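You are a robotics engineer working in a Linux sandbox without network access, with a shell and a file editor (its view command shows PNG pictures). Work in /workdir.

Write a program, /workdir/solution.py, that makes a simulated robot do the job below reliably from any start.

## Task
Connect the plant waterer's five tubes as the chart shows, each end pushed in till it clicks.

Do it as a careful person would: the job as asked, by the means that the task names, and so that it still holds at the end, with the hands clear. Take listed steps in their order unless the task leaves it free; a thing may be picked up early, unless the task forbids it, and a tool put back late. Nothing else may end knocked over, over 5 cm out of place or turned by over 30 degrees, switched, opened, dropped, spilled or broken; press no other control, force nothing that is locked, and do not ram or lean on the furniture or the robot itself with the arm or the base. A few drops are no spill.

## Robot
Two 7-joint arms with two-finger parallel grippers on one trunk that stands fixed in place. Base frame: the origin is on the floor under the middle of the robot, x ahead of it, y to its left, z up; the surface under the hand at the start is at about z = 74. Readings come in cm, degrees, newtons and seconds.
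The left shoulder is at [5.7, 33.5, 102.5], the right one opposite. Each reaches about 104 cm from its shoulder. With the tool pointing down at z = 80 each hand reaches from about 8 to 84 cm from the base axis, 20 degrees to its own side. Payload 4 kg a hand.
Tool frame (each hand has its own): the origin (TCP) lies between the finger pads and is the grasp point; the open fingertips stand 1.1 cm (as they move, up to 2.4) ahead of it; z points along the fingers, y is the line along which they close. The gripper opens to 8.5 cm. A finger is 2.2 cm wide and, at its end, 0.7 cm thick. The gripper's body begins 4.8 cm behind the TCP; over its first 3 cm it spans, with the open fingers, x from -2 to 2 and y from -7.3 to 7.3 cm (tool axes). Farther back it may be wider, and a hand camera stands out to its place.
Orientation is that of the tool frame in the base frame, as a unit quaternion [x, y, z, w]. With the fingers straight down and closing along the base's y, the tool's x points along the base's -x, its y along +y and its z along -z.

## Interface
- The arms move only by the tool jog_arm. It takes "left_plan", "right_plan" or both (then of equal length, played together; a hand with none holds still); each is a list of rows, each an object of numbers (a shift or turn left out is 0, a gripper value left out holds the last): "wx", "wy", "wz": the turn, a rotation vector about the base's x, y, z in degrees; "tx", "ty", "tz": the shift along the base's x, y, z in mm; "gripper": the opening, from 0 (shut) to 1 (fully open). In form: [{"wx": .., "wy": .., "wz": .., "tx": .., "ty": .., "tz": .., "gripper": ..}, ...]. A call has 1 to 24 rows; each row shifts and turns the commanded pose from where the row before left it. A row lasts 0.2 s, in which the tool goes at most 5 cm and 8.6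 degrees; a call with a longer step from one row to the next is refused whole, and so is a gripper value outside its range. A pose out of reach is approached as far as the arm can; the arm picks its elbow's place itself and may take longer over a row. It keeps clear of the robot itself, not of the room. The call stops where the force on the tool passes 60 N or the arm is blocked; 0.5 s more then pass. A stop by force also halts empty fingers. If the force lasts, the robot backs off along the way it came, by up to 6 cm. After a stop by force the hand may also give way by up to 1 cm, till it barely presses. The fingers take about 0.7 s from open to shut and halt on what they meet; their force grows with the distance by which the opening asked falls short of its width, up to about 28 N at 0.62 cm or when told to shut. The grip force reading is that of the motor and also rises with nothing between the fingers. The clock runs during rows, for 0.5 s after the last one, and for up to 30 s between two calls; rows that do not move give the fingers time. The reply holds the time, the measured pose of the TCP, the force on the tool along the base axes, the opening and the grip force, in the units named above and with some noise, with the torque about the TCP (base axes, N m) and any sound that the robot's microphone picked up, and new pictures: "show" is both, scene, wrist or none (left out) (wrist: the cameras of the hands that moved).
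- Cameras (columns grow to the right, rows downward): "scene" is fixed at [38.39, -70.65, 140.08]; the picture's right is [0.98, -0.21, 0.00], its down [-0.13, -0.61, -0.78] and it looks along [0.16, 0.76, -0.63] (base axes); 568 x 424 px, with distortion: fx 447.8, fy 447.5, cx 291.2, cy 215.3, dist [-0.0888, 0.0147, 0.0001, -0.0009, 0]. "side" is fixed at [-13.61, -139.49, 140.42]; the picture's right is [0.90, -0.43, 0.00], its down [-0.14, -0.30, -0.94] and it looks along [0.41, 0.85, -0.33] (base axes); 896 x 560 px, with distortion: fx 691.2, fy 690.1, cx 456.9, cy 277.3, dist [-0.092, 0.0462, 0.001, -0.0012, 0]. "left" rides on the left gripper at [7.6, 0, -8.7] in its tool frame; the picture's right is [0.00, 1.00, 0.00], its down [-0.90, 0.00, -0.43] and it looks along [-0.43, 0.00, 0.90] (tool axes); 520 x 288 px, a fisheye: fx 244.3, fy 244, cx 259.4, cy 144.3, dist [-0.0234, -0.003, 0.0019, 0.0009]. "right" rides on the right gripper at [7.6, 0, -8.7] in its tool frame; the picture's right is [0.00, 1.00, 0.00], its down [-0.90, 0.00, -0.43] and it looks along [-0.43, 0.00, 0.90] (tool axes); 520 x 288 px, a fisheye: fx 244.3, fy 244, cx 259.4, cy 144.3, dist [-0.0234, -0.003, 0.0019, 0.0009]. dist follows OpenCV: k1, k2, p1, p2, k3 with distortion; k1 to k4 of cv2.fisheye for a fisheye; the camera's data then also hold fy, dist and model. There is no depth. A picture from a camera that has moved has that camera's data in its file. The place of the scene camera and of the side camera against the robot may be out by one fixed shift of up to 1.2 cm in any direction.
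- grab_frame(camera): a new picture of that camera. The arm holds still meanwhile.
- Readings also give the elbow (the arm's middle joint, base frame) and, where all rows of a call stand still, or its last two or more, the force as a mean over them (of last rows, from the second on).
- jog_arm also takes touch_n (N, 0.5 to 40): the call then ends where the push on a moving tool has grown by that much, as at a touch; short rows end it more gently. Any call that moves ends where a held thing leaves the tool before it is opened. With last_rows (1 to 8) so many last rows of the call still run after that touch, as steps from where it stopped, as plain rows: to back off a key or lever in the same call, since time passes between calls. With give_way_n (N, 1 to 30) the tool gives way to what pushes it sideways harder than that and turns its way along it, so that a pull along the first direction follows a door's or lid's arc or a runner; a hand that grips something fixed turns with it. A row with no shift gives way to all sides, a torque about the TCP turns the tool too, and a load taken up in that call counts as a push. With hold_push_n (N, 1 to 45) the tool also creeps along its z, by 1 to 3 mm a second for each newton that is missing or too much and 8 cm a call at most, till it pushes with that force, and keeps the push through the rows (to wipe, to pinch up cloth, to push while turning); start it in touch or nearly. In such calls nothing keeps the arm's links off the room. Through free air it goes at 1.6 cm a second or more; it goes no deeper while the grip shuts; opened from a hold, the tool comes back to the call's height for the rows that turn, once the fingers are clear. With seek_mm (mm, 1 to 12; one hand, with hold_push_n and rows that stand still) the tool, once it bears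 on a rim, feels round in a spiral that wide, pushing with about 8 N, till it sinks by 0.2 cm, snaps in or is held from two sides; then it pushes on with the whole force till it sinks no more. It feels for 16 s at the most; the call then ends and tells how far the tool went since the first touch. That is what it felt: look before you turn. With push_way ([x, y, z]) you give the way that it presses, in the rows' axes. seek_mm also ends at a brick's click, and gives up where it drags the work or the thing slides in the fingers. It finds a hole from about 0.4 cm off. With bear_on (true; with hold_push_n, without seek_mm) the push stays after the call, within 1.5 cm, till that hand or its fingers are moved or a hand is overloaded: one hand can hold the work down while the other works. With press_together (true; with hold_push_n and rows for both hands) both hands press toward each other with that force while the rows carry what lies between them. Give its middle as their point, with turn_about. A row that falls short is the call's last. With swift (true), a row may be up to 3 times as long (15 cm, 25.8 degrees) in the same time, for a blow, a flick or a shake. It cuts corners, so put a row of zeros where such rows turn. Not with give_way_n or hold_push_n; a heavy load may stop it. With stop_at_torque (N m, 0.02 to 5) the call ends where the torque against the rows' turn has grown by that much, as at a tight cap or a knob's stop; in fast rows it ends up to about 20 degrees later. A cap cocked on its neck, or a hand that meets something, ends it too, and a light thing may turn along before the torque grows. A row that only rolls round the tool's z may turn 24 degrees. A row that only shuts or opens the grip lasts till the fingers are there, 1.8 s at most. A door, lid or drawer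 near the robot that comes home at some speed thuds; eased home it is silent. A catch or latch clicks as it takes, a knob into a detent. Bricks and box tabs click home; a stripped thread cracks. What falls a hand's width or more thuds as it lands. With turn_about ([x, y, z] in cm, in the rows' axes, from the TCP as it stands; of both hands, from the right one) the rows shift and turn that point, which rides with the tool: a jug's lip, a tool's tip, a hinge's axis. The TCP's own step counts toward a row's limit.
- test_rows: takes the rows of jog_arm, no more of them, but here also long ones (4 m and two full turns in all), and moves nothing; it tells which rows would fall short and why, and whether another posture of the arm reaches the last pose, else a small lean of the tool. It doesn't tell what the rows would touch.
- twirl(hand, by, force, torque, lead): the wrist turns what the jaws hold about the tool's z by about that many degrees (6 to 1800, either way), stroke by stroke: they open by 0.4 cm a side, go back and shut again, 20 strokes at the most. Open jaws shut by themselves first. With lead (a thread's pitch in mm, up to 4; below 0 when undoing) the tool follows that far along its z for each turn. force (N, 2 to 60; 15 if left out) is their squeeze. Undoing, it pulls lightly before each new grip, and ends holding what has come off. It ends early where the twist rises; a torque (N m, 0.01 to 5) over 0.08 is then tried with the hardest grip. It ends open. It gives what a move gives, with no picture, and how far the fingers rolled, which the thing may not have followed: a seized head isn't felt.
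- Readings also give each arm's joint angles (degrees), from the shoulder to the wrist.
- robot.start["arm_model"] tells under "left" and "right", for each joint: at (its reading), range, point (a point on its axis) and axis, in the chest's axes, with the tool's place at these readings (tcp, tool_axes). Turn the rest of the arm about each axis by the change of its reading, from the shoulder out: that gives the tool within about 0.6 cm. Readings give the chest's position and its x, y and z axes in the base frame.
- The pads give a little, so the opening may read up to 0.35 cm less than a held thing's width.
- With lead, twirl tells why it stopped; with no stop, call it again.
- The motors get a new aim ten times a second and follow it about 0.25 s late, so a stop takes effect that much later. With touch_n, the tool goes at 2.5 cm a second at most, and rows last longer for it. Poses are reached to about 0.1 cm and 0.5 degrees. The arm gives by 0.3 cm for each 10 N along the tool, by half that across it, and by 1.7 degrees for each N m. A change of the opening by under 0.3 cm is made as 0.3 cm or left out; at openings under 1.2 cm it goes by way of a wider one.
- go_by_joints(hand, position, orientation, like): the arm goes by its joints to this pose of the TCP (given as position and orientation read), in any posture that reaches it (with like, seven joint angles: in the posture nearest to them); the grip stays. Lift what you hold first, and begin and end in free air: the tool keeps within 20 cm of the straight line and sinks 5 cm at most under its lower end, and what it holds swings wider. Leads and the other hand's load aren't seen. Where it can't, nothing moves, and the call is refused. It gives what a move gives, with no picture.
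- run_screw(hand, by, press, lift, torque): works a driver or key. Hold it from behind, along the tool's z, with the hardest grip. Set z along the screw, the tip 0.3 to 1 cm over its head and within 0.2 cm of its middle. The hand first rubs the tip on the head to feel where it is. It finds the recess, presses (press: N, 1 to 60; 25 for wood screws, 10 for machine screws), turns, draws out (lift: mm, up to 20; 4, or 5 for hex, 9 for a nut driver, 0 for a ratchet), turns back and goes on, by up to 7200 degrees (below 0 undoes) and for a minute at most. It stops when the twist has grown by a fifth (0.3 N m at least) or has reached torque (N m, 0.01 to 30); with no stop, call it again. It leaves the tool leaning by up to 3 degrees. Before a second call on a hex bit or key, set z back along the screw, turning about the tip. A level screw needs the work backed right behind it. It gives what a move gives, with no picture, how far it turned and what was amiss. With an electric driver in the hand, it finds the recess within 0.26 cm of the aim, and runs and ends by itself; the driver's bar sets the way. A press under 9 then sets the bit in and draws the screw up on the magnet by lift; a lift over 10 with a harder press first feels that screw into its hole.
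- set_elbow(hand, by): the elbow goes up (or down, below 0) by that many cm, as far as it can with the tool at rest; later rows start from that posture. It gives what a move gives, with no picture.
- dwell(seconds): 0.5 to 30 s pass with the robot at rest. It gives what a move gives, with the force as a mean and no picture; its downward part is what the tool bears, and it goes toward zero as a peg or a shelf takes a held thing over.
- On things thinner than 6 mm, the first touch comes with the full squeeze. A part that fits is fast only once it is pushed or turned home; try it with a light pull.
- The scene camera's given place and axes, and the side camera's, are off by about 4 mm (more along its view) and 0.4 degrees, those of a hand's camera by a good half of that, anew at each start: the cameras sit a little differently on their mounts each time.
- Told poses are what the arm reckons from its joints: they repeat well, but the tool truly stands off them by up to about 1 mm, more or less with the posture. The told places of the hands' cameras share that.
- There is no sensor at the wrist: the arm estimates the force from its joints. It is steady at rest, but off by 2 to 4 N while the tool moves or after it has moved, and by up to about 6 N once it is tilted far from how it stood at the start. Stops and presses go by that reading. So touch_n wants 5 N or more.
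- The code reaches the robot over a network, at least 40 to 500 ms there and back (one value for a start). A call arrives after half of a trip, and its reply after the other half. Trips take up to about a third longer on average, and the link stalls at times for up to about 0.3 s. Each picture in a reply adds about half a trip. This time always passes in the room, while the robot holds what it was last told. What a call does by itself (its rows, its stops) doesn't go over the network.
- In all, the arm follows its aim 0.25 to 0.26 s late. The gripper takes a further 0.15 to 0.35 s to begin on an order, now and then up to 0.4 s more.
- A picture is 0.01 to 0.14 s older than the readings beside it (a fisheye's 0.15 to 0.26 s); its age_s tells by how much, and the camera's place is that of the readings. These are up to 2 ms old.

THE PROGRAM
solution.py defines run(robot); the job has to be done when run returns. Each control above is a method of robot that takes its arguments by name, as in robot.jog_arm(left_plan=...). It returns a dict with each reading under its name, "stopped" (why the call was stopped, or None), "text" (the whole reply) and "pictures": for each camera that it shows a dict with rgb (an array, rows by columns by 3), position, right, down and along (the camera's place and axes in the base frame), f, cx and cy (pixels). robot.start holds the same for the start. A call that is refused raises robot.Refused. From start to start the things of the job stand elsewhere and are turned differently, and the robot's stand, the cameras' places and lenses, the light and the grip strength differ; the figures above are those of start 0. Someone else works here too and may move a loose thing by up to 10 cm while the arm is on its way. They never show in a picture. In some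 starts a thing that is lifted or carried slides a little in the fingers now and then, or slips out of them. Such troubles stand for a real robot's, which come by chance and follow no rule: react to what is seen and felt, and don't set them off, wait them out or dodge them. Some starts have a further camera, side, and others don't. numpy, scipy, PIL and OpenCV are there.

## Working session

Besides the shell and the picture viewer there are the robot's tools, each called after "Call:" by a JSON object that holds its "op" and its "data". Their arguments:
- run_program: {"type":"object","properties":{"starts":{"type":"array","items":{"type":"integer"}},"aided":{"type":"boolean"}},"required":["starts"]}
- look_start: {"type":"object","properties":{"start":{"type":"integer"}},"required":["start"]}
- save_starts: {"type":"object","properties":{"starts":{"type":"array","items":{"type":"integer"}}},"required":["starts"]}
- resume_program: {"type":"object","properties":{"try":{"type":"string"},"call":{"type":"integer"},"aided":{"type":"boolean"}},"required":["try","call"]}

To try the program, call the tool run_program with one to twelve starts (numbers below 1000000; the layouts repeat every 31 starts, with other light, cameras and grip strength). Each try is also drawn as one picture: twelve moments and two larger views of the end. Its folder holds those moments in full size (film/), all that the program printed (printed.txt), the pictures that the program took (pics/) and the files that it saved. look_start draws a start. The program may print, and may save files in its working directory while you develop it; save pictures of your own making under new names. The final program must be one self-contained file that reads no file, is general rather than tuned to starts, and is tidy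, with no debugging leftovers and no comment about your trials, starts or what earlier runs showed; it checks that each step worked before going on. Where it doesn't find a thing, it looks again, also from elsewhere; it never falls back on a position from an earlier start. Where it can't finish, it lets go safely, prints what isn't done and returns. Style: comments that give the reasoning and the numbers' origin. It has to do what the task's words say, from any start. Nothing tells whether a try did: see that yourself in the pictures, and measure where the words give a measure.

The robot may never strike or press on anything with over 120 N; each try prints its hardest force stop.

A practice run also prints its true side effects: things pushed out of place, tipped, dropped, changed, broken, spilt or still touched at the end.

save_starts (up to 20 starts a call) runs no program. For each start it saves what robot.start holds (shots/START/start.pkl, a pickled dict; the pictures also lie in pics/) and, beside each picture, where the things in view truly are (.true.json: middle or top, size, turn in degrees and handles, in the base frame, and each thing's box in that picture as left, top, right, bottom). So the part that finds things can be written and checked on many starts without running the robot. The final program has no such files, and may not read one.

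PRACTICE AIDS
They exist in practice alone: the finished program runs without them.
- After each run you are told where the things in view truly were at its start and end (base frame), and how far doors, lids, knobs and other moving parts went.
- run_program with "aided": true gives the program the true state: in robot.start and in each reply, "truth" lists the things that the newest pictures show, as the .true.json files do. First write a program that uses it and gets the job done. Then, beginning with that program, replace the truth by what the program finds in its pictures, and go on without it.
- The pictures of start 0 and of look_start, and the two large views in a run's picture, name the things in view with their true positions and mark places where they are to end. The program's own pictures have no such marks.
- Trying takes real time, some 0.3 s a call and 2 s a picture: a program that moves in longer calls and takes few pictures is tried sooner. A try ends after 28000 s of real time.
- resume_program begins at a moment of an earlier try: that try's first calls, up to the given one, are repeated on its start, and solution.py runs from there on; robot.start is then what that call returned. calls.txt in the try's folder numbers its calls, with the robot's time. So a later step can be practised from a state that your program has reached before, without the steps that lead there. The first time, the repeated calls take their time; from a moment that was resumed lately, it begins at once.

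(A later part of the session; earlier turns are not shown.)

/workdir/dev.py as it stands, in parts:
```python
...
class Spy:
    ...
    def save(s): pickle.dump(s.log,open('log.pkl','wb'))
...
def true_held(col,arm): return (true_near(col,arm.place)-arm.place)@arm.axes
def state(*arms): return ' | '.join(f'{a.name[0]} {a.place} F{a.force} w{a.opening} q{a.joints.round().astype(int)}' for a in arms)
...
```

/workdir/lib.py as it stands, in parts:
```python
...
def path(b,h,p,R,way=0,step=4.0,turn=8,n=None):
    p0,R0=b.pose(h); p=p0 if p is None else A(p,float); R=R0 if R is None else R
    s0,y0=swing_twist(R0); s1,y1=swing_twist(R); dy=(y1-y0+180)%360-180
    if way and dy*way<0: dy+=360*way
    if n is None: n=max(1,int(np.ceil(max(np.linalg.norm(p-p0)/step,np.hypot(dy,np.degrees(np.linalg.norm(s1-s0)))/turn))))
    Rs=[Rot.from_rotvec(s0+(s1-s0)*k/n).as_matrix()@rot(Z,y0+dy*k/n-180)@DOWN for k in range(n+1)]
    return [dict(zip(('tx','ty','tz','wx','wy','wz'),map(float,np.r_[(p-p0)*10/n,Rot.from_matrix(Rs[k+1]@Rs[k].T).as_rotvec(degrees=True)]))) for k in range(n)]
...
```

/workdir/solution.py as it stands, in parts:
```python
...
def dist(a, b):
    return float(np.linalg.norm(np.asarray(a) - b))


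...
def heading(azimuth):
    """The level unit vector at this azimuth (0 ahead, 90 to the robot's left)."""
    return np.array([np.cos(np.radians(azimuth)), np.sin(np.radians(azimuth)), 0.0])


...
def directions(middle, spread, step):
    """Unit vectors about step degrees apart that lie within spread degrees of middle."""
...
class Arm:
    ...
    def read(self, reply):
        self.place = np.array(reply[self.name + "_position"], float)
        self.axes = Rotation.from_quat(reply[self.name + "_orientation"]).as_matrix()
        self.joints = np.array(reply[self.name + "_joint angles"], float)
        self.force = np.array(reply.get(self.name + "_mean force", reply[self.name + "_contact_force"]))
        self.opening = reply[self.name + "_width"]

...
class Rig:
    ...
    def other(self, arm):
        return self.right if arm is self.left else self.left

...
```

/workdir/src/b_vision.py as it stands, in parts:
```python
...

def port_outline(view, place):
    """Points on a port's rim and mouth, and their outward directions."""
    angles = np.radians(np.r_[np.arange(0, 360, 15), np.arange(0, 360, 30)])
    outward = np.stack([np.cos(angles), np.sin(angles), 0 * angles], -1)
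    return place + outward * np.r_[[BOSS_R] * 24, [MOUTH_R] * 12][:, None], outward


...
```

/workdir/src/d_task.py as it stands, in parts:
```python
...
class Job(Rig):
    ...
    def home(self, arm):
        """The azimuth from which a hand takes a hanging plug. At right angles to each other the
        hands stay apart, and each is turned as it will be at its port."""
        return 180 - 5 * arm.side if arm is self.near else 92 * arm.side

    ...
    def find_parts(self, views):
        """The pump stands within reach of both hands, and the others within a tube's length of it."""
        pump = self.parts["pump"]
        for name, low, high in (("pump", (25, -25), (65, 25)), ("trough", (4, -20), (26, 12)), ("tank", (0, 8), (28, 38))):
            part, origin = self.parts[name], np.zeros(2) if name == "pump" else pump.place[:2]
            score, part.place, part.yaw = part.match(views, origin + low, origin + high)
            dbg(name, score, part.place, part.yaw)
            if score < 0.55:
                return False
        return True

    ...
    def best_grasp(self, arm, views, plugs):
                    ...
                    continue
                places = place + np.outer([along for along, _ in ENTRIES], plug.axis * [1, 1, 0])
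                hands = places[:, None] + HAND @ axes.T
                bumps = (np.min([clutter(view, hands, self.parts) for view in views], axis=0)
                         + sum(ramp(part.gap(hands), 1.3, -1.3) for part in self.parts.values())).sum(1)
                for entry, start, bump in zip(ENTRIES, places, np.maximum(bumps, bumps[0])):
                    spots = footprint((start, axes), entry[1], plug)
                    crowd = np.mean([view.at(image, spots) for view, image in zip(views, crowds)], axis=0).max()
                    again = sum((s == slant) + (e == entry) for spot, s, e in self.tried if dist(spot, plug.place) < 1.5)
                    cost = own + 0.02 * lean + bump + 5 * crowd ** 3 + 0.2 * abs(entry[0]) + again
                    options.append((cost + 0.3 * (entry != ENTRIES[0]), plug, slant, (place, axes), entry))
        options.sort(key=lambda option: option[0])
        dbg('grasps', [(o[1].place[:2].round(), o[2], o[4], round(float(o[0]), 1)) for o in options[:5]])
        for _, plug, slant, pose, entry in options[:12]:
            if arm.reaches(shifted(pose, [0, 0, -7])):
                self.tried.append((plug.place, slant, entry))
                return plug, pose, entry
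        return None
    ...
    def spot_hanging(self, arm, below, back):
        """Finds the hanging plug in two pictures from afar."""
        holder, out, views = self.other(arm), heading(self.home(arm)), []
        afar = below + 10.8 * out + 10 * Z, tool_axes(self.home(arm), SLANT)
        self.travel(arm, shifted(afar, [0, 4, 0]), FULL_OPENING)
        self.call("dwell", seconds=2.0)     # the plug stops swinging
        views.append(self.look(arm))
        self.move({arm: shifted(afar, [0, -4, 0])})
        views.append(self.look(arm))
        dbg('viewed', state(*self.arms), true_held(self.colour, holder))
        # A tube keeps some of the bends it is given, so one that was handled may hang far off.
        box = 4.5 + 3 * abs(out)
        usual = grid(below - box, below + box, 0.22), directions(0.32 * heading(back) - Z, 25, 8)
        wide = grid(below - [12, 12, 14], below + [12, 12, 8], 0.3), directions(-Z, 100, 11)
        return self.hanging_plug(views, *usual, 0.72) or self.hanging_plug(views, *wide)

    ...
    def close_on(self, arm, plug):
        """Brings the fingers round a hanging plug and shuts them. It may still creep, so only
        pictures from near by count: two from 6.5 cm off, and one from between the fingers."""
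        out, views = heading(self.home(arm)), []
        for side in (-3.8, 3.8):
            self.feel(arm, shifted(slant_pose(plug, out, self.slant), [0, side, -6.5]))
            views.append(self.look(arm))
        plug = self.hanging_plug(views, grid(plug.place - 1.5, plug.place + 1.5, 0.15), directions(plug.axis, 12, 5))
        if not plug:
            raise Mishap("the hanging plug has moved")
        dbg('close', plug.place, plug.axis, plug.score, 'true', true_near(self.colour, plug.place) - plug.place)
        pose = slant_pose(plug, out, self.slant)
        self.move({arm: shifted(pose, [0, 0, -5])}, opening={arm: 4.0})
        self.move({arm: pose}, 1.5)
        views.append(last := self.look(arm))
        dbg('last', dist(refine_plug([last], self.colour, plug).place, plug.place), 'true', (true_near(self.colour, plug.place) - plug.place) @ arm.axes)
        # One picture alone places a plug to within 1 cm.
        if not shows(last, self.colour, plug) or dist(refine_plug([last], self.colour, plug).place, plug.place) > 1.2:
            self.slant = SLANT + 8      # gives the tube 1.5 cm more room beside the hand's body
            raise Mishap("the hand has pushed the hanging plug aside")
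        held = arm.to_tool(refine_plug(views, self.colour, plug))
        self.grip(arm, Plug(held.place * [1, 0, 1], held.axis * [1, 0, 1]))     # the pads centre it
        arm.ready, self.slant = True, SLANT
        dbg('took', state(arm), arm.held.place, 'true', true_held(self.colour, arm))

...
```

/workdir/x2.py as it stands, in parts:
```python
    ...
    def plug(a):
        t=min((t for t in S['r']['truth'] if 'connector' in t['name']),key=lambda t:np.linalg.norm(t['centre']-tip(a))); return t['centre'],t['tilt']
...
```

```bash
cd /workdir && python3 - <<'EOF'
p='src/d_task.py'
s=open(p).read()
s=s.replace("""        holder, out, views = self.other(arm), heading(self.home(arm)), []
        afar""","""        out, views = heading(self.home(arm)), []
        afar""")
s=s.replace("dbg('viewed', state(*self.arms), true_held(self.colour, holder))","dbg('viewed', state(*self.arms), true_held(self.colour, self.other(arm)))")
old=s[s.index('        pump = self.parts["pump"]\n        for name, low, high in (("pump"'):s.index("            part, origin = self.parts[name]")]
new='''        pump = self.parts["pump"]
        regions = ("pump", (25, -25), (65, 25)), ("trough", (4, -20), (26, 12)), ("tank", (0, 8), (28, 38))
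        for name, low, high in regions:
'''
s=s.replace(old,new)
s=s.replace("""                    again = sum((s == slant) + (e == entry) for spot, s, e in self.tried if dist(spot, plug.place) < 1.5)
""","""                    again = sum((s == slant) + (e == entry) for p, s, e in self.tried if dist(p, plug.place) < 1.5)
""")
open(p,'w').write(s)
p='src/b_vision.py'
s=open(p).read()
s=s.replace("def port_outline(view, place):\n    \"\"\"Points on a port's rim and mouth, and their outward directions.\"\"\"","def port_outline(_view, place):\n    \"\"\"Points on a port's rim and mouth, and their outward directions; they are the same in any view.\"\"\"")
open(p,'w').write(s)
EOF
python3 final.py; sed -n '/^class Job/,/def take_hanging/p' solution.py | sed -n '140,175p'; python3 - <<'EOF'
used=set(list(range(0,7))+list(range(8,24))+[25,26,39,94,96,97,98,100,101,102,103,107,112,118,121,125,127,128,129,131,132,133,134,138,143,149,152])
l26={s%31 for s in (125,127,128,129,131,132,133,134,138,143,149,152)}
print(sorted(l26)); print([l for l in range(31) if l not in l26])
EOF
```

```text
unused in port_outline {'_view'}
unused def run
1436 lines
        as a finger on a tube, or as one corner of the hand in some thing."""
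        options = []
        for plug in plugs:
            crowds = [crowding(view, plug.place) for view in views]
            # Where a tube crosses itself, the spigot of its lower strand is raised; lifting that
            # one would hook the other.
            own = 2 * max(0.9 - plug.score, 0) + 8 * np.clip(plug.axis[2], 0, 0.15)
            for slant, (place, axes) in grasps(plug):
                lean = angle_between(-Z, axes[:, 2])
                # A tube that is fast in the pump can't hang, so its grip has to do for the push.
                if lean > 50 or self.colour in self.seated and slant > 45:
                    continue
                places = place + np.outer([along for along, _ in ENTRIES], plug.axis * [1, 1, 0])
                hands = places[:, None] + HAND @ axes.T
                bumps = (np.min([clutter(view, hands, self.parts) for view in views], axis=0)
                         + sum(ramp(part.gap(hands), 1.3, -1.3) for part in self.parts.values())).sum(1)
                for entry, start, bump in zip(ENTRIES, places, np.maximum(bumps, bumps[0])):
                    spots = footprint((start, axes), entry[1], plug)
                    crowd = np.mean([view.at(image, spots) for view, image in zip(views, crowds)], axis=0).max()
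                    again = sum((s == slant) + (e == entry) for p, s, e in self.tried if dist(p, plug.place) < 1.5)
                    cost = own + 0.02 * lean + bump + 5 * crowd ** 3 + 0.2 * abs(entry[0]) + again
                    options.append((cost + 0.3 * (entry != ENTRIES[0]), plug, slant, (place, axes), entry))
        options.sort(key=lambda option: option[0])
        for _, plug, slant, pose, entry in options[:12]:
            if arm.reaches(shifted(pose, [0, 0, -7])):
                self.tried.append((plug.place, slant, entry))
                return plug, pose, entry
        return None

    def pick_up(self, seen):
        tethered = self.colour in self.seated
        arm = self.far if tethered else self.left if seen.place[1] > self.parts["pump"].place[1] else self.right
        self.park(self.other(arm))
        views = []
        for side in (5, -5):
            over = raised((seen.place, tool_axes(azimuth_of(-seen.axis))), ABOVE)
[1, 3, 4, 5, 7, 8, 9, 10, 14, 19, 25, 28]
[0, 2, 6, 11, 12, 13, 15, 16, 17, 18, 20, 21, 22, 23, 24, 26, 27, 29, 30]
```

Call:
{"op": "run_program", "data": {"starts": [155,157,161,166,167,168,170,171,172,173,175,176]}}

```text
start 155: the program ran to its end; ended at 775 s after 383 calls; force stops 0; side effects: none; picture: runs/029_start155/film.png
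truly, at the start (base frame, cm): blue tube middle [51.4, 34.1, 74.4]; blue tube connector middle [61.2, 33.8, 74.7], turned -113.0 degrees; blue tube connector middle [59.5, 29.8, 74.7], turned -113.0 degrees; black tube middle [44.3, 21.4, 74.4]; black tube connector middle [53.4, 24.5, 74.7], turned -85.0 degrees; black tube connector middle [53.8, 20.2, 74.7], turned -85.0 degrees; green tube middle [37.8, 13.8, 74.4]; green tube connector middle [47.0, 16.7, 74.7], turned -86.0 degrees; green tube connector middle [47.4, 12.3, 74.7], turned -86.0 degrees; red tube middle [38.7, -17.4, 74.4]; red tube connector middle [48.3, -16.2, 74.7], turned -96.0 degrees; red tube connector middle [47.8, -20.6, 74.7], turned -96.0 degrees; yellow tube middle [44.1, -24.4, 74.4]; yellow tube connector middle [53.4, -26.9, 74.7], turned -118.0 degrees; yellow tube connector middle [51.4, -30.8, 74.7], turned -118.0 degrees; dip tube middle [55.2, 40.5, 79.9], turned 90.0 degrees
truly, at the end (base frame, cm): blue tube middle [56.3, -10.9, 89.8]; blue tube connector middle [62.6, -19.1, 82.9], turned 125.0 degrees; blue tube connector middle [49.8, -5.1, 80.8], turned 115.0 degrees; black tube middle [57.5, 11.8, 91.1]; black tube connector middle [65.6, 19.3, 86.4], turned -120.0 degrees; black tube connector middle [50.1, 6.3, 80.7], turned -77.0 degrees; green tube middle [55.5, -9.9, 90.2]; green tube connector middle [49.6, -8.9, 80.7], turned -34.0 degrees; green tube connector middle [63.2, -11.0, 82.9], turned -8.0 degrees; red tube middle [56.4, -0.7, 90.4]; red tube connector middle [50.0, 2.5, 80.7], turned 65.0 degrees; red tube connector middle [63.7, -2.8, 82.9], turned 42.0 degrees; yellow tube middle [56.6, 1.8, 90.5]; yellow tube connector middle [64.3, 5.4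, 82.9], turned -179.0 degrees; yellow tube connector middle [49.8, -1.3, 80.7], turned -147.0 degrees; dip tube middle [55.2, 40.5, 79.9], turned 90.0 degrees
All five tubes are connected; each end clicked.

start 157: the program ran to its end; ended at 880 s after 387 calls; force stops 0; side effects: none; picture: runs/029_start157/film.png
truly, at the start (base frame, cm): blue tube middle [38.9, 27.1, 74.4]; blue tube connector middle [48.5, 28.1, 74.7], turned -98.0 degrees; blue tube connector middle [47.9, 23.7, 74.7], turned -97.0 degrees; black tube middle [36.5, 17.7, 74.4]; black tube connector middle [45.9, 20.2, 74.7], turned -89.0 degrees; black tube connector middle [46.0, 15.8, 74.7], turned -89.0 degrees; green tube middle [35.5, 8.1, 74.4]; green tube connector middle [44.7, 11.3, 74.7], turned -84.0 degrees; green tube connector middle [45.1, 6.9, 74.7], turned -84.0 degrees; red tube middle [38.7, -24.2, 74.4]; red tube connector middle [47.8, -20.7, 74.7], turned -83.0 degrees; red tube connector middle [48.4, -25.1, 74.7], turned -82.0 degrees; yellow tube middle [27.8, -37.8, 74.3]; yellow tube connector middle [36.3, -33.2, 74.7], turned -75.0 degrees; yellow tube connector middle [37.5, -37.4, 74.7], turned -75.0 degrees; sealed water tank middle [58.9, 18.7, 79.6], turned -103.0 degrees
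truly, at the end (base frame, cm): blue tube middle [53.0, -16.4, 89.8]; blue tube connector middle [59.3, -24.1, 82.9], turned 137.0 degrees; blue tube connector middle [45.5, -10.7, 80.8], turned 119.0 degrees; black tube middle [52.5, 8.6, 90.4]; black tube connector middle [45.2, 0.8, 80.7], turned 74.0 degrees; black tube connector middle [59.4, 18.6, 86.3], turned 32.0 degrees; green tube middle [51.4, -15.8, 90.6]; green tube connector middle [45.6, -14.4, 80.7], turned -34.0 degrees; green tube connector middle [59.2, -15.9, 82.9], turned -8.0 degrees; red tube middle [51.6, -5.0, 90.6]; red tube connector middle [59.1, -7.7, 82.9], turned -172.0 degrees; red tube connector middle [45.3, -3.0, 80.7], turned -147.0 degrees; yellow tube middle [52.3, -4.3, 90.5]; yellow tube connector middle [45.4, -6.8, 80.7], turned 65.0 degrees; yellow tube connector middle [59.1, 0.5, 82.9], turned 40.0 degrees; dip tube middle [50.2, 35.5, 79.9], turned 90.0 degrees
All five tubes are connected; each end clicked.

start 161: the program ran to its end; ended at 782 s after 384 calls; force stops 0; side effects: none; picture: runs/029_start161/film.png
truly, at the start (base frame, cm): blue tube middle [38.9, 28.6, 74.4]; blue tube connector middle [48.5, 28.6, 74.7], turned -103.0 degrees; blue tube connector middle [47.5, 24.3, 74.7], turned -103.0 degrees; black tube middle [33.7, 18.1, 74.4]; black tube connector middle [43.3, 19.2, 74.7], turned -97.0 degrees; black tube connector middle [42.8, 14.9, 74.7], turned -97.0 degrees; green tube middle [34.3, 10.8, 74.4]; green tube connector middle [44.0, 10.7, 74.7], turned -104.0 degrees; green tube connector middle [42.9, 6.4, 74.7], turned -104.0 degrees; red tube middle [38.8, -20.8, 74.4]; red tube connector middle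 [48.5, -20.9, 74.7], turned -104.0 degrees; red tube connector middle [47.4, -25.2, 74.7], turned -104.0 degrees; yellow tube middle [38.3, -32.0, 74.4]; yellow tube connector middle [47.9, -30.9, 74.7], turned -97.0 degrees; yellow tube connector middle [47.4, -35.2, 74.7], turned -97.0 degrees; dip tube middle [50.2, 35.5, 79.9], turned 90.0 degrees
truly, at the end (base frame, cm): blue tube middle [51.5, -15.6, 90.3]; blue tube connector middle [57.0, -22.1, 82.9], turned 136.0 degrees; blue tube connector middle [45.0, -11.2, 80.7], turned 111.0 degrees; black tube middle [52.8, 7.7, 90.8]; black tube connector middle [46.2, 0.2, 80.8], turned 60.0 degrees; black tube connector middle [59.4, 17.4, 86.3], turned 29.0 degrees; green tube middle [50.1, -14.8, 90.8]; green tube connector middle [44.6, -15.0, 80.7], turned -40.0 degrees; green tube connector middle [57.3, -13.9, 82.9], turned -11.0 degrees; red tube middle [51.4, -4.7, 90.9]; red tube connector middle [57.6, -5.7, 82.9], turned -180.0 degrees; red tube connector middle [45.9, -3.7, 80.7], turned -153.0 degrees; yellow tube middle [50.9, -2.5, 90.4]; yellow tube connector middle [58.0, 2.4, 82.9], turned -178.0 degrees; yellow tube connector middle [45.4, -7.4, 80.7], turned -153.0 degrees; dip tube middle [50.2, 35.5, 79.9], turned 90.0 degrees
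All five tubes are connected; each end clicked.

start 166: the program ran to its end; ended at 924 s after 438 calls; force stops 0; side effects: none; picture: runs/029_start166/film.png
truly, at the start (base frame, cm): blue tube middle [29.5, 31.1, 74.4]; blue tube connector middle [38.6, 34.2, 74.7], turned -85.0 degrees; blue tube connector middle [39.0, 29.8, 74.7], turned -85.0 degrees; black tube middle [34.0, 21.4, 74.4]; black tube connector middle [43.5, 23.4, 74.7], turned -92.0 degrees; black tube connector middle [43.4, 19.0, 74.7], turned -92.0 degrees; green tube middle [24.9, 13.8, 74.4]; green tube connector middle [34.1, 16.7, 74.7], turned -86.0 degrees; green tube connector middle [34.4, 12.3, 74.7], turned -86.0 degrees; red tube middle [32.8, -15.5, 74.4]; red tube connector middle [42.5, -15.2, 74.7], turned -101.0 degrees; red tube connector middle [41.6, -19.5, 74.7], turned -101.0 degrees; yellow tube middle [26.2, -24.8, 74.4]; yellow tube connector middle [35.7, -22.7, 74.7], turned -91.0 degrees; yellow tube connector middle [35.6, -27.1, 74.7], turned -91.0 degrees; dip tube middle [45.2, 40.5, 79.9], turned 90.0 degrees
truly, at the end (base frame, cm): blue tube middle [46.6, -11.1, 90.0]; blue tube connector middle [52.6, -18.4, 82.9], turned 136.0 degrees; blue tube connector middle [39.5, -6.1, 80.7], turned 119.0 degrees; black tube middle [47.4, 13.3, 90.2]; black tube connector middle [55.2, 22.7, 86.3], turned -115.0 degrees; black tube connector middle [39.8, 5.3, 80.7], turned -66.0 degrees; green tube middle [45.1, -10.5, 90.7]; green tube connector middle [39.3, -9.8, 80.8], turned -34.0 degrees; green tube connector middle [52.9, -10.2, 82.9], turned -11.0 degrees; red tube middle [46.2, 0.0, 90.7]; red tube connector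 middle [53.3, -2.0, 82.9], turned -179.0 degrees; red tube connector middle [39.7, 1.5, 80.7], turned -149.0 degrees; yellow tube middle [45.9, 1.9, 90.4]; yellow tube connector middle [53.7, 6.2, 82.9], turned 180.0 degrees; yellow tube connector middle [39.6, -2.2, 80.7], turned -147.0 degrees; dip tube middle [45.2, 40.5, 79.9], turned 90.0 degrees
green tube: the left hand has no hold of the plug
blue tube: the hanging plug has moved
All five tubes are connected; each end clicked.

start 167: the program ran to its end; ended at 788 s after 384 calls; force stops 0; side effects: none; picture: runs/029_start167/film.png
truly, at the start (base frame, cm): blue tube middle [39.3, 38.7, 74.4]; blue tube connector middle [48.9, 38.5, 74.7], turned -105.0 degrees; blue tube connector middle [47.8, 34.2, 74.7], turned -105.0 degrees; black tube middle [40.9, 26.2, 74.4]; black tube connector middle [50.2, 29.1, 74.7], turned -86.0 degrees; black tube connector middle [50.5, 24.7, 74.7], turned -86.0 degrees; green tube middle [40.3, 19.9, 74.4]; green tube connector middle [49.9, 21.4, 74.7], turned -95.0 degrees; green tube connector middle [49.5, 17.0, 74.7], turned -95.0 degrees; red tube middle [36.9, -11.3, 74.4]; red tube connector middle [46.5, -10.9, 74.7], turned -101.0 degrees; red tube connector middle [45.7, -15.2, 74.7], turned -101.0 degrees; yellow tube middle [42.1, -24.2, 74.4]; yellow tube connector middle [51.6, -22.8, 74.7], turned -95.0 degrees; yellow tube connector middle [51.3, -27.1, 74.7], turned -95.0 degrees; herb trough middle [64.4, -0.6, 79.6], turned -87.0 degrees
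truly, at the end (base frame, cm): blue tube middle [56.9, -6.1, 90.2]; blue tube connector middle [63.5, -12.9, 82.9], turned 142.0 degrees; blue tube connector middle [51.8, 0.1, 80.7], turned 118.0 degrees; black tube middle [57.7, 17.3, 91.3]; black tube connector middle [51.5, 11.5, 80.7], turned 67.0 degrees; black tube connector middle [64.1, 25.8, 86.3], turned 31.0 degrees; green tube middle [57.2, -3.7, 90.9]; green tube connector middle [51.9, -3.7, 80.7], turned -37.0 degrees; green tube connector middle [63.0, -4.8, 82.9], turned -4.0 degrees; red tube middle [56.2, 5.8, 90.9]; red tube connector middle [62.5, 3.5, 82.9], turned -171.0 degrees; red tube connector middle [51.6, 7.7, 80.7], turned -145.0 degrees; yellow tube middle [56.9, 6.6, 90.8]; yellow tube connector middle [51.7, 3.9, 80.7], turned 63.0 degrees; yellow tube connector middle [62.0, 11.6, 82.9], turned 42.0 degrees; dip tube middle [55.2, 45.5, 79.9], turned 90.0 degrees
All five tubes are connected; each end clicked.

start 168: the program ran to its end; ended at 865 s after 412 calls; force stops 0; side effects: none; picture: runs/029_start168/film.png
truly, at the start (base frame, cm): blue tube middle [23.1, 31.1, 74.4]; blue tube connector middle [29.3, 38.4, 74.7], turned -54.0 degrees; blue tube connector middle [31.9, 34.9, 74.7], turned -54.0 degrees; black tube middle [32.3, 24.6, 74.4]; black tube connector middle [40.4, 29.0, 74.7], turned -65.0 degrees; black tube connector middle [42.3, 25.0, 74.7], turned -65.0 degrees; green tube middle [25.1, 18.2, 74.4]; green tube connector middle [34.0, 22.0, 74.7], turned -80.0 degrees; green tube connector middle [34.8, 17.7, 74.7], turned -80.0 degrees; red tube middle [28.4, -10.7, 74.4]; red tube connector middle [38.1, -10.6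, 74.7], turned -103.0 degrees; red tube connector middle [37.1, -14.8, 74.7], turned -102.0 degrees; yellow tube middle [27.7, -22.9, 74.4]; yellow tube connector middle [37.0, -20.3, 74.7], turned -88.0 degrees; yellow tube connector middle [37.2, -24.7, 74.7], turned -88.0 degrees; herb trough middle [48.6, -2.7, 79.6], turned -89.0 degrees
truly, at the end (base frame, cm): blue tube middle [41.8, -6.2, 89.3]; blue tube connector middle [47.2, -15.0, 83.0], turned 141.0 degrees; blue tube connector middle [36.2, 0.1, 80.7], turned 122.0 degrees; black tube middle [43.1, 17.5, 90.8]; black tube connector middle [52.9, 22.8, 86.3], turned -85.0 degrees; black tube connector middle [35.6, 11.5, 80.7], turned -63.0 degrees; green tube middle [41.0, -4.9, 90.9]; green tube connector middle [36.4, -3.7, 80.7], turned -35.0 degrees; green tube connector middle [47.0, -6.9, 82.9], turned -10.0 degrees; red tube middle [40.5, 4.6, 90.7]; red tube connector middle [46.9, 1.4, 82.9], turned -172.0 degrees; red tube connector middle [35.8, 7.7, 80.7], turned -144.0 degrees; yellow tube middle [41.2, 5.6, 90.8]; yellow tube connector middle [36.0, 3.9, 80.8], turned 69.0 degrees; yellow tube connector middle [46.7, 9.5, 83.0], turned 40.0 degrees; sealed water tank middle [52.4, 22.9, 79.6], turned -97.0 degrees
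black tube: the hand has pushed the hanging plug aside
black tube: the hand has pushed the hanging plug aside
All five tubes are connected; each end clicked.

start 170: the program ran to its end; ended at 895 s after 384 calls; force stops 0; side effects: none; picture: runs/029_start170/film.png
truly, at the start (base frame, cm): blue tube middle [39.3, 32.9, 74.4]; blue tube connector middle [48.9, 31.9, 74.7], turned -109.0 degrees; blue tube connector middle [47.5, 27.7, 74.7], turned -109.0 degrees; black tube middle [44.7, 21.2, 74.4]; black tube connector middle [54.1, 23.5, 74.7], turned -90.0 degrees; black tube connector middle [54.2, 19.1, 74.7], turned -90.0 degrees; green tube middle [33.0, 15.9, 74.3]; green tube connector middle [42.7, 16.7, 74.7], turned -99.0 degrees; green tube connector middle [42.0, 12.4, 74.7], turned -99.0 degrees; red tube middle [41.0, -16.0, 74.4]; red tube connector middle [50.6, -15.2, 74.7], turned -99.0 degrees; red tube connector middle [49.9, -19.6, 74.7], turned -99.0 degrees; yellow tube middle [34.1, -21.6, 74.3]; yellow tube connector middle [43.6, -23.3, 74.7], turned -113.0 degrees; yellow tube connector middle [41.8, -27.3, 74.7], turned -113.0 degrees; sealed water tank middle [64.4, 19.5, 79.6], turned -88.0 degrees
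truly, at the end (base frame, cm): blue tube middle [55.5, -12.2, 90.1]; blue tube connector middle [62.0, -19.3, 83.0], turned 137.0 degrees; blue tube connector middle [49.6, -6.0, 80.8], turned 112.0 degrees; black tube middle [57.5, 11.2, 91.1]; black tube connector middle [50.7, 5.4, 80.7], turned 57.0 degrees; black tube connector middle [64.8, 19.5, 86.3], turned 28.0 degrees; green tube middle [55.8, -9.4, 90.6]; green tube connector middle [62.5, -11.1, 82.9], turned 136.0 degrees; green tube connector middle [49.2, -9.8, 80.7], turned 110.0 degrees; red tube middle [56.0, -0.2, 90.7]; red tube connector middle [63.0, -2.9, 82.9], turned -179.0 degrees; red tube connector middle [50.3, 1.5, 80.7], turned -153.0 degrees; yellow tube middle [56.7, 0.4, 90.5]; yellow tube connector middle [50.0, -2.2, 80.7], turned 57.0 degrees; yellow tube connector middle [63.5, 5.3, 83.0], turned 37.0 degrees; dip tube middle [55.2, 40.5, 79.9], turned 90.0 degrees
All five tubes are connected; each end clicked.

start 171: the program ran to its end; ended at 792 s after 383 calls; force stops 0; side effects: none; picture: runs/029_start171/film.png
truly, at the start (base frame, cm): blue tube middle [29.8, 33.5, 74.4]; blue tube connector middle [39.4, 34.1, 74.7], turned -100.0 degrees; blue tube connector middle [38.7, 29.8, 74.7], turned -100.0 degrees; black tube middle [27.8, 22.7, 74.4]; black tube connector middle [37.0, 25.8, 74.7], turned -85.0 degrees; black tube connector middle [37.3, 21.4, 74.7], turned -85.0 degrees; green tube middle [33.1, 13.3, 74.4]; green tube connector middle [42.4, 16.1, 74.7], turned -87.0 degrees; green tube connector middle [42.6, 11.7, 74.7], turned -87.0 degrees; red tube middle [24.7, -16.9, 74.3]; red tube connector middle [34.4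, -16.7, 74.7], turned -102.0 degrees; red tube connector middle [33.5, -21.0, 74.7], turned -102.0 degrees; yellow tube middle [28.6, -28.6, 74.4]; yellow tube connector middle [38.2, -27.8, 74.7], turned -99.0 degrees; yellow tube connector middle [37.6, -32.2, 74.7], turned -98.0 degrees; dip tube middle [56.0, 40.5, 79.9], turned 90.0 degrees
truly, at the end (base frame, cm): blue tube middle [46.2, -11.0, 90.1]; blue tube connector middle [51.5, -18.7, 82.9], turned 135.0 degrees; blue tube connector middle [39.8, -5.6, 80.7], turned 126.0 degrees; black tube middle [47.4, 12.5, 90.6]; black tube connector middle [39.6, 5.8, 80.7], turned 69.0 degrees; black tube connector middle [55.1, 21.7, 86.4], turned 37.0 degrees; green tube middle [44.8, -10.3, 90.9]; green tube connector middle [39.8, -9.3, 80.7], turned -35.0 degrees; green tube connector middle [51.6, -10.6, 82.9], turned -7.0 degrees; red tube middle [45.0, 0.1, 90.8]; red tube connector middle [51.8, -2.4, 82.9], turned -172.0 degrees; red tube connector middle [39.6, 2.0, 80.7], turned -143.0 degrees; yellow tube middle [45.9, 1.0, 90.6]; yellow tube connector middle [39.7, -1.8, 80.7], turned 64.0 degrees; yellow tube connector middle [52.0, 5.8, 83.0], turned 38.0 degrees; dip tube middle [45.2, 40.5, 79.9], turned 90.0 degrees
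All five tubes are connected; each end clicked.

start 172: the program ran to its end; ended at 851 s after 390 calls; force stops 0; side effects: none; picture: runs/029_start172/film.png
truly, at the start (base frame, cm): blue tube middle [23.4, 33.5, 74.3]; blue tube connector middle [32.6, 36.4, 74.7], turned -86.0 degrees; blue tube connector middle [33.0, 32.0, 74.7], turned -86.0 degrees; black tube middle [34.1, 26.9, 74.4]; black tube connector middle [43.6, 28.9, 74.7], turned -92.0 degrees; black tube connector middle [43.4, 24.5, 74.7], turned -92.0 degrees; green tube middle [26.0, 17.3, 74.4]; green tube connector middle [34.7, 21.4, 74.7], turned -79.0 degrees; green tube connector middle [35.6, 17.0, 74.7], turned -78.0 degrees; red tube middle [34.5, -12.6, 74.4]; red tube connector middle [43.9, -10.3, 74.7], turned -90.0 degrees; red tube connector middle [43.9, -14.7, 74.7], turned -90.0 degrees; yellow tube middle [33.2, -23.4, 74.4]; yellow tube connector middle [42.8, -23.3, 74.7], turned -102.0 degrees; yellow tube connector middle [41.9, -27.6, 74.7], turned -102.0 degrees; dip tube middle [48.8, 45.5, 79.9], turned 90.0 degrees
truly, at the end (base frame, cm): blue tube middle [47.6, -5.8, 90.5]; blue tube connector middle [52.0, -12.5, 82.9], turned 137.0 degrees; blue tube connector middle [42.5, -1.0, 80.7], turned 120.0 degrees; black tube middle [48.6, 18.2, 90.6]; black tube connector middle [42.0, 10.4, 80.7], turned 67.0 degrees; black tube connector middle [54.5, 28.5, 86.3], turned 30.0 degrees; green tube middle [46.2, -5.0, 91.0]; green tube connector middle [42.7, -4.8, 80.7], turned -27.0 degrees; green tube connector middle [51.8, -4.4, 83.0], turned 0.0 degrees; red tube middle [45.9, 5.2, 91.0]; red tube connector middle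 [51.7, 3.9, 82.9], turned -176.0 degrees; red tube connector middle [42.1, 6.6, 80.7], turned -145.0 degrees; yellow tube middle [47.1, 6.4, 90.7]; yellow tube connector middle [42.3, 2.8, 80.7], turned 74.0 degrees; yellow tube connector middle [51.5, 12.1, 82.9], turned 47.0 degrees; sealed water tank middle [54.0, 28.7, 79.6], turned -106.0 degrees
All five tubes are connected; each end clicked.

start 173: the program ran to its end; ended at 776 s after 388 calls; force stops 0; side effects: none; picture: runs/029_start173/film.png
truly, at the start (base frame, cm): blue tube middle [36.6, 32.5, 74.4]; blue tube connector middle [44.8, 37.6, 74.7], turned -72.0 degrees; blue tube connector middle [46.2, 33.4, 74.7], turned -72.0 degrees; black tube middle [31.7, 23.2, 74.2]; black tube connector middle [39.4, 29.0, 74.7], turned -66.0 degrees; black tube connector middle [41.1, 25.0, 74.7], turned -66.0 degrees; green tube middle [43.7, 17.6, 74.4]; green tube connector middle [52.6, 21.3, 74.7], turned -81.0 degrees; green tube connector middle [53.3, 17.0, 74.7], turned -81.0 degrees; red tube middle [36.4, -14.8, 74.4]; red tube connector middle [45.2, -10.9, 74.7], turned -79.0 degrees; red tube connector middle [46.1, -15.2, 74.7], turned -79.0 degrees; yellow tube middle [41.2, -22.6, 74.4]; yellow tube connector middle [50.9, -22.1, 74.7], turned -101.0 degrees; yellow tube connector middle [50.1, -26.4, 74.7], turned -101.0 degrees; dip tube middle [55.2, 45.5, 79.9], turned 90.0 degrees
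truly, at the end (base frame, cm): blue tube middle [57.9, -5.7, 90.3]; blue tube connector middle [62.6, -13.0, 82.9], turned 131.0 degrees; blue tube connector middle [52.2, -0.4, 80.7], turned 125.0 degrees; black tube middle [57.7, 17.1, 90.8]; black tube connector middle [50.2, 10.9, 80.7], turned 71.0 degrees; black tube connector middle [64.9, 26.0, 86.3], turned 29.0 degrees; green tube middle [56.6, -5.0, 91.0]; green tube connector middle [52.8, -4.1, 80.7], turned -25.0 degrees; green tube connector middle [62.8, -4.8, 83.0], turned -9.0 degrees; red tube middle [56.7, 4.5, 90.5]; red tube connector middle [50.9, 7.1, 80.7], turned 76.0 degrees; red tube connector middle [63.0, 3.4, 82.9], turned 41.0 degrees; yellow tube middle [56.8, 6.9, 90.7]; yellow tube connector middle [51.5, 3.4, 80.7], turned 76.0 degrees; yellow tube connector middle [63.2, 11.6, 82.9], turned 41.0 degrees; dip tube middle [55.2, 45.5, 79.9], turned 90.0 degrees
All five tubes are connected; each end clicked.

start 175: the program ran to its end; ended at 788 s after 388 calls; force stops 0; side effects: none; picture: runs/029_start175/film.png
truly, at the start (base frame, cm): blue tube middle [37.1, 28.2, 74.4]; blue tube connector middle [45.9, 32.2, 74.7], turned -79.0 degrees; blue tube connector middle [46.7, 27.8, 74.7], turned -79.0 degrees; black tube middle [30.6, 16.7, 74.4]; black tube connector middle [38.0, 23.0, 74.7], turned -63.0 degrees; black tube connector middle [40.0, 19.0, 74.7], turned -63.0 degrees; green tube middle [39.7, 14.8, 74.4]; green tube connector middle [49.4, 16.9, 74.7], turned -106.0 degrees; green tube connector middle [48.2, 12.6, 74.7], turned -106.0 degrees; red tube middle [32.0, -22.5, 74.4]; red tube connector middle [39.8, -16.8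, 74.7], turned -68.0 degrees; red tube connector middle [41.5, -20.9, 74.7], turned -68.0 degrees; yellow tube middle [39.3, -28.5, 74.4]; yellow tube connector middle [48.6, -25.7, 74.7], turned -86.0 degrees; yellow tube connector middle [48.9, -30.1, 74.7], turned -86.0 degrees; drip pump middle [44.3, -2.6, 76.8], turned -96.0 degrees
truly, at the end (base frame, cm): blue tube middle [51.7, -12.1, 90.2]; blue tube connector middle [58.4, -18.5, 82.9], turned 140.0 degrees; blue tube connector middle [45.2, -6.6, 80.8], turned 110.0 degrees; black tube middle [53.8, 11.9, 90.5]; black tube connector middle [46.2, 4.8, 80.7], turned 59.0 degrees; black tube connector middle [61.2, 21.3, 86.3], turned 29.0 degrees; green tube middle [51.8, -9.9, 90.6]; green tube connector middle [44.7, -10.3, 80.7], turned -10.0 degrees; green tube connector middle [58.0, -10.3, 82.9], turned 15.0 degrees; red tube middle [50.9, -0.2, 90.8]; red tube connector middle [57.6, -2.1, 82.9], turned -172.0 degrees; red tube connector middle [45.9, 1.0, 80.7], turned -152.0 degrees; yellow tube middle [51.6, 0.5, 90.6]; yellow tube connector middle [45.5, -2.8, 80.7], turned 61.0 degrees; yellow tube connector middle [57.2, 6.1, 82.9], turned 46.0 degrees; dip tube middle [50.2, 40.5, 79.9], turned 90.0 degrees
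All five tubes are connected; each end clicked.

start 176: the program ran to its end; ended at 810 s after 385 calls; force stops 0; side effects: none; picture: runs/029_start176/film.png
truly, at the start (base frame, cm): blue tube middle [27.2, 19.2, 74.4]; blue tube connector middle [36.6, 21.4, 74.7], turned -90.0 degrees; blue tube connector middle [36.6, 17.0, 74.7], turned -90.0 degrees; black tube middle [24.7, 9.8, 74.3]; black tube connector middle [33.9, 12.9, 74.7], turned -85.0 degrees; black tube connector middle [34.3, 8.5, 74.7], turned -85.0 degrees; green tube middle [34.2, 4.8, 74.4]; green tube connector middle [43.8, 5.9, 74.7], turned -97.0 degrees; green tube connector middle [43.3, 1.5, 74.7], turned -97.0 degrees; red tube middle [28.1, -24.4, 74.4]; red tube connector middle [37.7, -25.5, 74.7], turned -110.0 degrees; red tube connector middle [36.2, -29.6, 74.7], turned -110.0 degrees; yellow tube middle [34.6, -39.4, 74.4]; yellow tube connector middle [44.1, -37.4, 74.7], turned -91.0 degrees; yellow tube connector middle [44.0, -41.8, 74.7], turned -91.0 degrees; sealed water tank middle [55.0, 11.6, 79.6], turned -100.0 degrees
truly, at the end (base frame, cm): blue tube middle [47.0, -20.4, 90.3]; blue tube connector middle [52.0, -27.7, 82.9], turned 134.0 degrees; blue tube connector middle [41.0, -15.1, 80.7], turned 122.0 degrees; black tube middle [47.7, 2.5, 90.6]; black tube connector middle [39.8, -3.8, 80.7], turned 74.0 degrees; black tube connector middle [55.4, 11.5, 86.3], turned 29.0 degrees; green tube middle [45.8, -19.7, 90.9]; green tube connector middle [41.4, -18.9, 80.7], turned -29.0 degrees; green tube connector middle [52.5, -19.5, 82.9], turned -6.0 degrees; red tube middle [46.3, -10.4, 90.5]; red tube connector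 middle [40.2, -7.6, 80.7], turned 71.0 degrees; red tube connector middle [53.1, -11.3, 82.9], turned 41.0 degrees; yellow tube middle [46.6, -7.8, 90.6]; yellow tube connector middle [40.6, -11.3, 80.7], turned 72.0 degrees; yellow tube connector middle [53.6, -3.1, 82.9], turned 41.0 degrees; dip tube middle [45.2, 30.5, 79.9], turned 90.0 degrees
All five tubes are connected; each end clicked.
```

View /workdir/runs/029_start168/film.png

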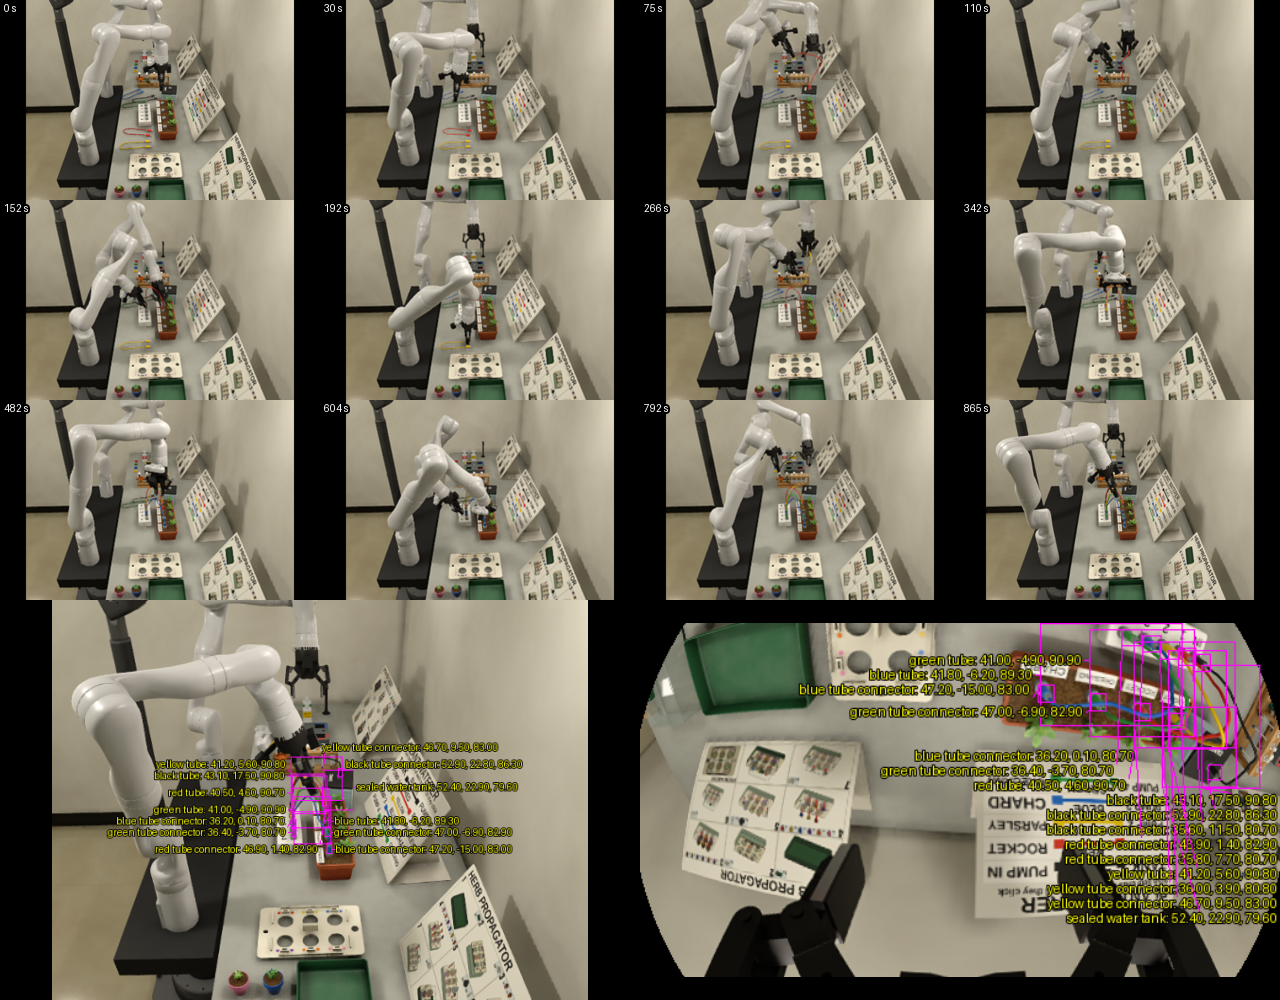

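```bash
cd /workdir && cp solution.py old/final_029.py && mkdir -p old/src_029 && cp src/*.py old/src_029/ && ls runs/029_start168 && ls runs/029_start168/pics | wc -l && ls runs/029_start168/pics | tail -50 | tr '\n' ' '; cut -c1-150 runs/029_start168/calls.txt | tail -110 | head -70
```

```text
calls.txt
film
film.png
pics
printed.txt
solution.py
250
382_right.json 382_right.png 386_right.json 386_right.png 388_right.json 388_right.png 390_right.json 390_right.png 392_right.json 392_right.png 395_right.json 395_right.png 404_left.json 404_left.png 406_left.json 406_left.png 408_left.json 408_left.png 410_left.json 410_left.png 413_left.json 413_left.png 417_left.json 417_left.png 419_left.json 419_left.png 421_left.json 421_left.png 423_left.json 423_left.png 426_left.json 426_left.png 430_right.json 430_right.png 433_right.json 433_right.png 434_left.json 434_left.png 436_right.json 436_right.png 437_left.json 437_left.png 439_right.json 439_right.png 440_left.json 440_left.png 455_left.json 455_left.png 460_right.json 460_right.png 303 631.9 s jog_arm
304 633.9 s go_by_joints
305 635.5 s jog_arm
306 636.0 s grab_frame
307 650.3 s go_by_joints
308 651.3 s jog_arm
309 653.0 s jog_arm
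310 653.6 s grab_frame
311 655.2 s jog_arm
312 655.7 s grab_frame
313 658.0 s jog_arm
314 665.7 s jog_arm
315 666.2 s grab_frame
316 670.2 s jog_arm
317 671.7 s jog_arm
318 673.4 s jog_arm
319 676.0 s jog_arm
320 678.9 s jog_arm
321 681.0 s jog_arm
322 683.9 s jog_arm
323 689.6 s go_by_joints
324 690.7 s jog_arm
325 693.3 s dwell
326 693.9 s grab_frame
327 695.3 s jog_arm
328 695.8 s grab_frame
329 700.6 s jog_arm
330 701.1 s grab_frame
331 704.9 s jog_arm
332 705.5 s grab_frame
333 706.8 s jog_arm
334 708.5 s jog_arm
335 709.1 s grab_frame
336 711.1 s jog_arm
337 712.8 s jog_arm
338 715.5 s dwell
339 716.1 s grab_frame
340 717.5 s jog_arm
341 718.1 s grab_frame
342 723.1 s jog_arm
343 723.6 s grab_frame
344 727.4 s jog_arm
345 728.0 s grab_frame
346 729.8 s jog_arm
347 731.5 s jog_arm
348 732.0 s grab_frame
349 733.8 s jog_arm
350 736.9 s jog_arm
351 738.6 s jog_arm
352 739.9 s jog_arm
353 749.9 s go_by_joints
354 751.0 s jog_arm
355 753.7 s dwell
356 754.2 s grab_frame
357 755.7 s jog_arm
358 756.3 s grab_frame
359 758.0 s jog_arm
360 758.5 s grab_frame
361 762.3 s jog_arm
362 762.9 s grab_frame
363 764.7 s jog_arm
364 766.4 s jog_arm
365 766.9 s grab_frame
366 768.8 s jog_arm
367 770.3 s jog_arm
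368 773.0 s dwell
369 773.5 s grab_frame
370 774.9 s jog_arm
371 775.4 s grab_frame
372 777.4 s jog_arm
```

```bash
cd /workdir && ls runs/029_start168/pics | grep png | tail -36 | tr '\n' ' '; cat runs/029_start168/printed.txt; python3 - <<'EOF'
from PIL import Image, ImageDraw
import glob,os
fs=sorted(glob.glob('runs/029_start168/pics/*.png'))[-29:-9]
sel=[fs[i] for i in (2,3,4,7,8,9,12,13,14,17,18,19)]
im=Image.new('RGB',(520*3,288*4))
for k,f in enumerate(sel):
    p=Image.open(f).convert('RGB'); ImageDraw.Draw(p).text((5,5),os.path.basename(f),fill='yellow'); im.paste(p,(520*(k%3),288*(k//3)))
im.save('tmp/a.png')
EOF
```

```text
331_right.png 334_left.png 335_right.png 350_left.png 355_left.png 357_left.png 360_left.png 372_right.png 374_right.png 376_right.png 378_right.png 382_right.png 386_right.png 388_right.png 390_right.png 392_right.png 395_right.png 404_left.png 406_left.png 408_left.png 410_left.png 413_left.png 417_left.png 419_left.png 421_left.png 423_left.png 426_left.png 430_right.png 433_right.png 434_left.png 436_right.png 437_left.png 439_right.png 440_left.png 455_left.png 460_right.png black tube: the hand has pushed the hanging plug aside
black tube: the hand has pushed the hanging plug aside
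All five tubes are connected; each end clicked.
```

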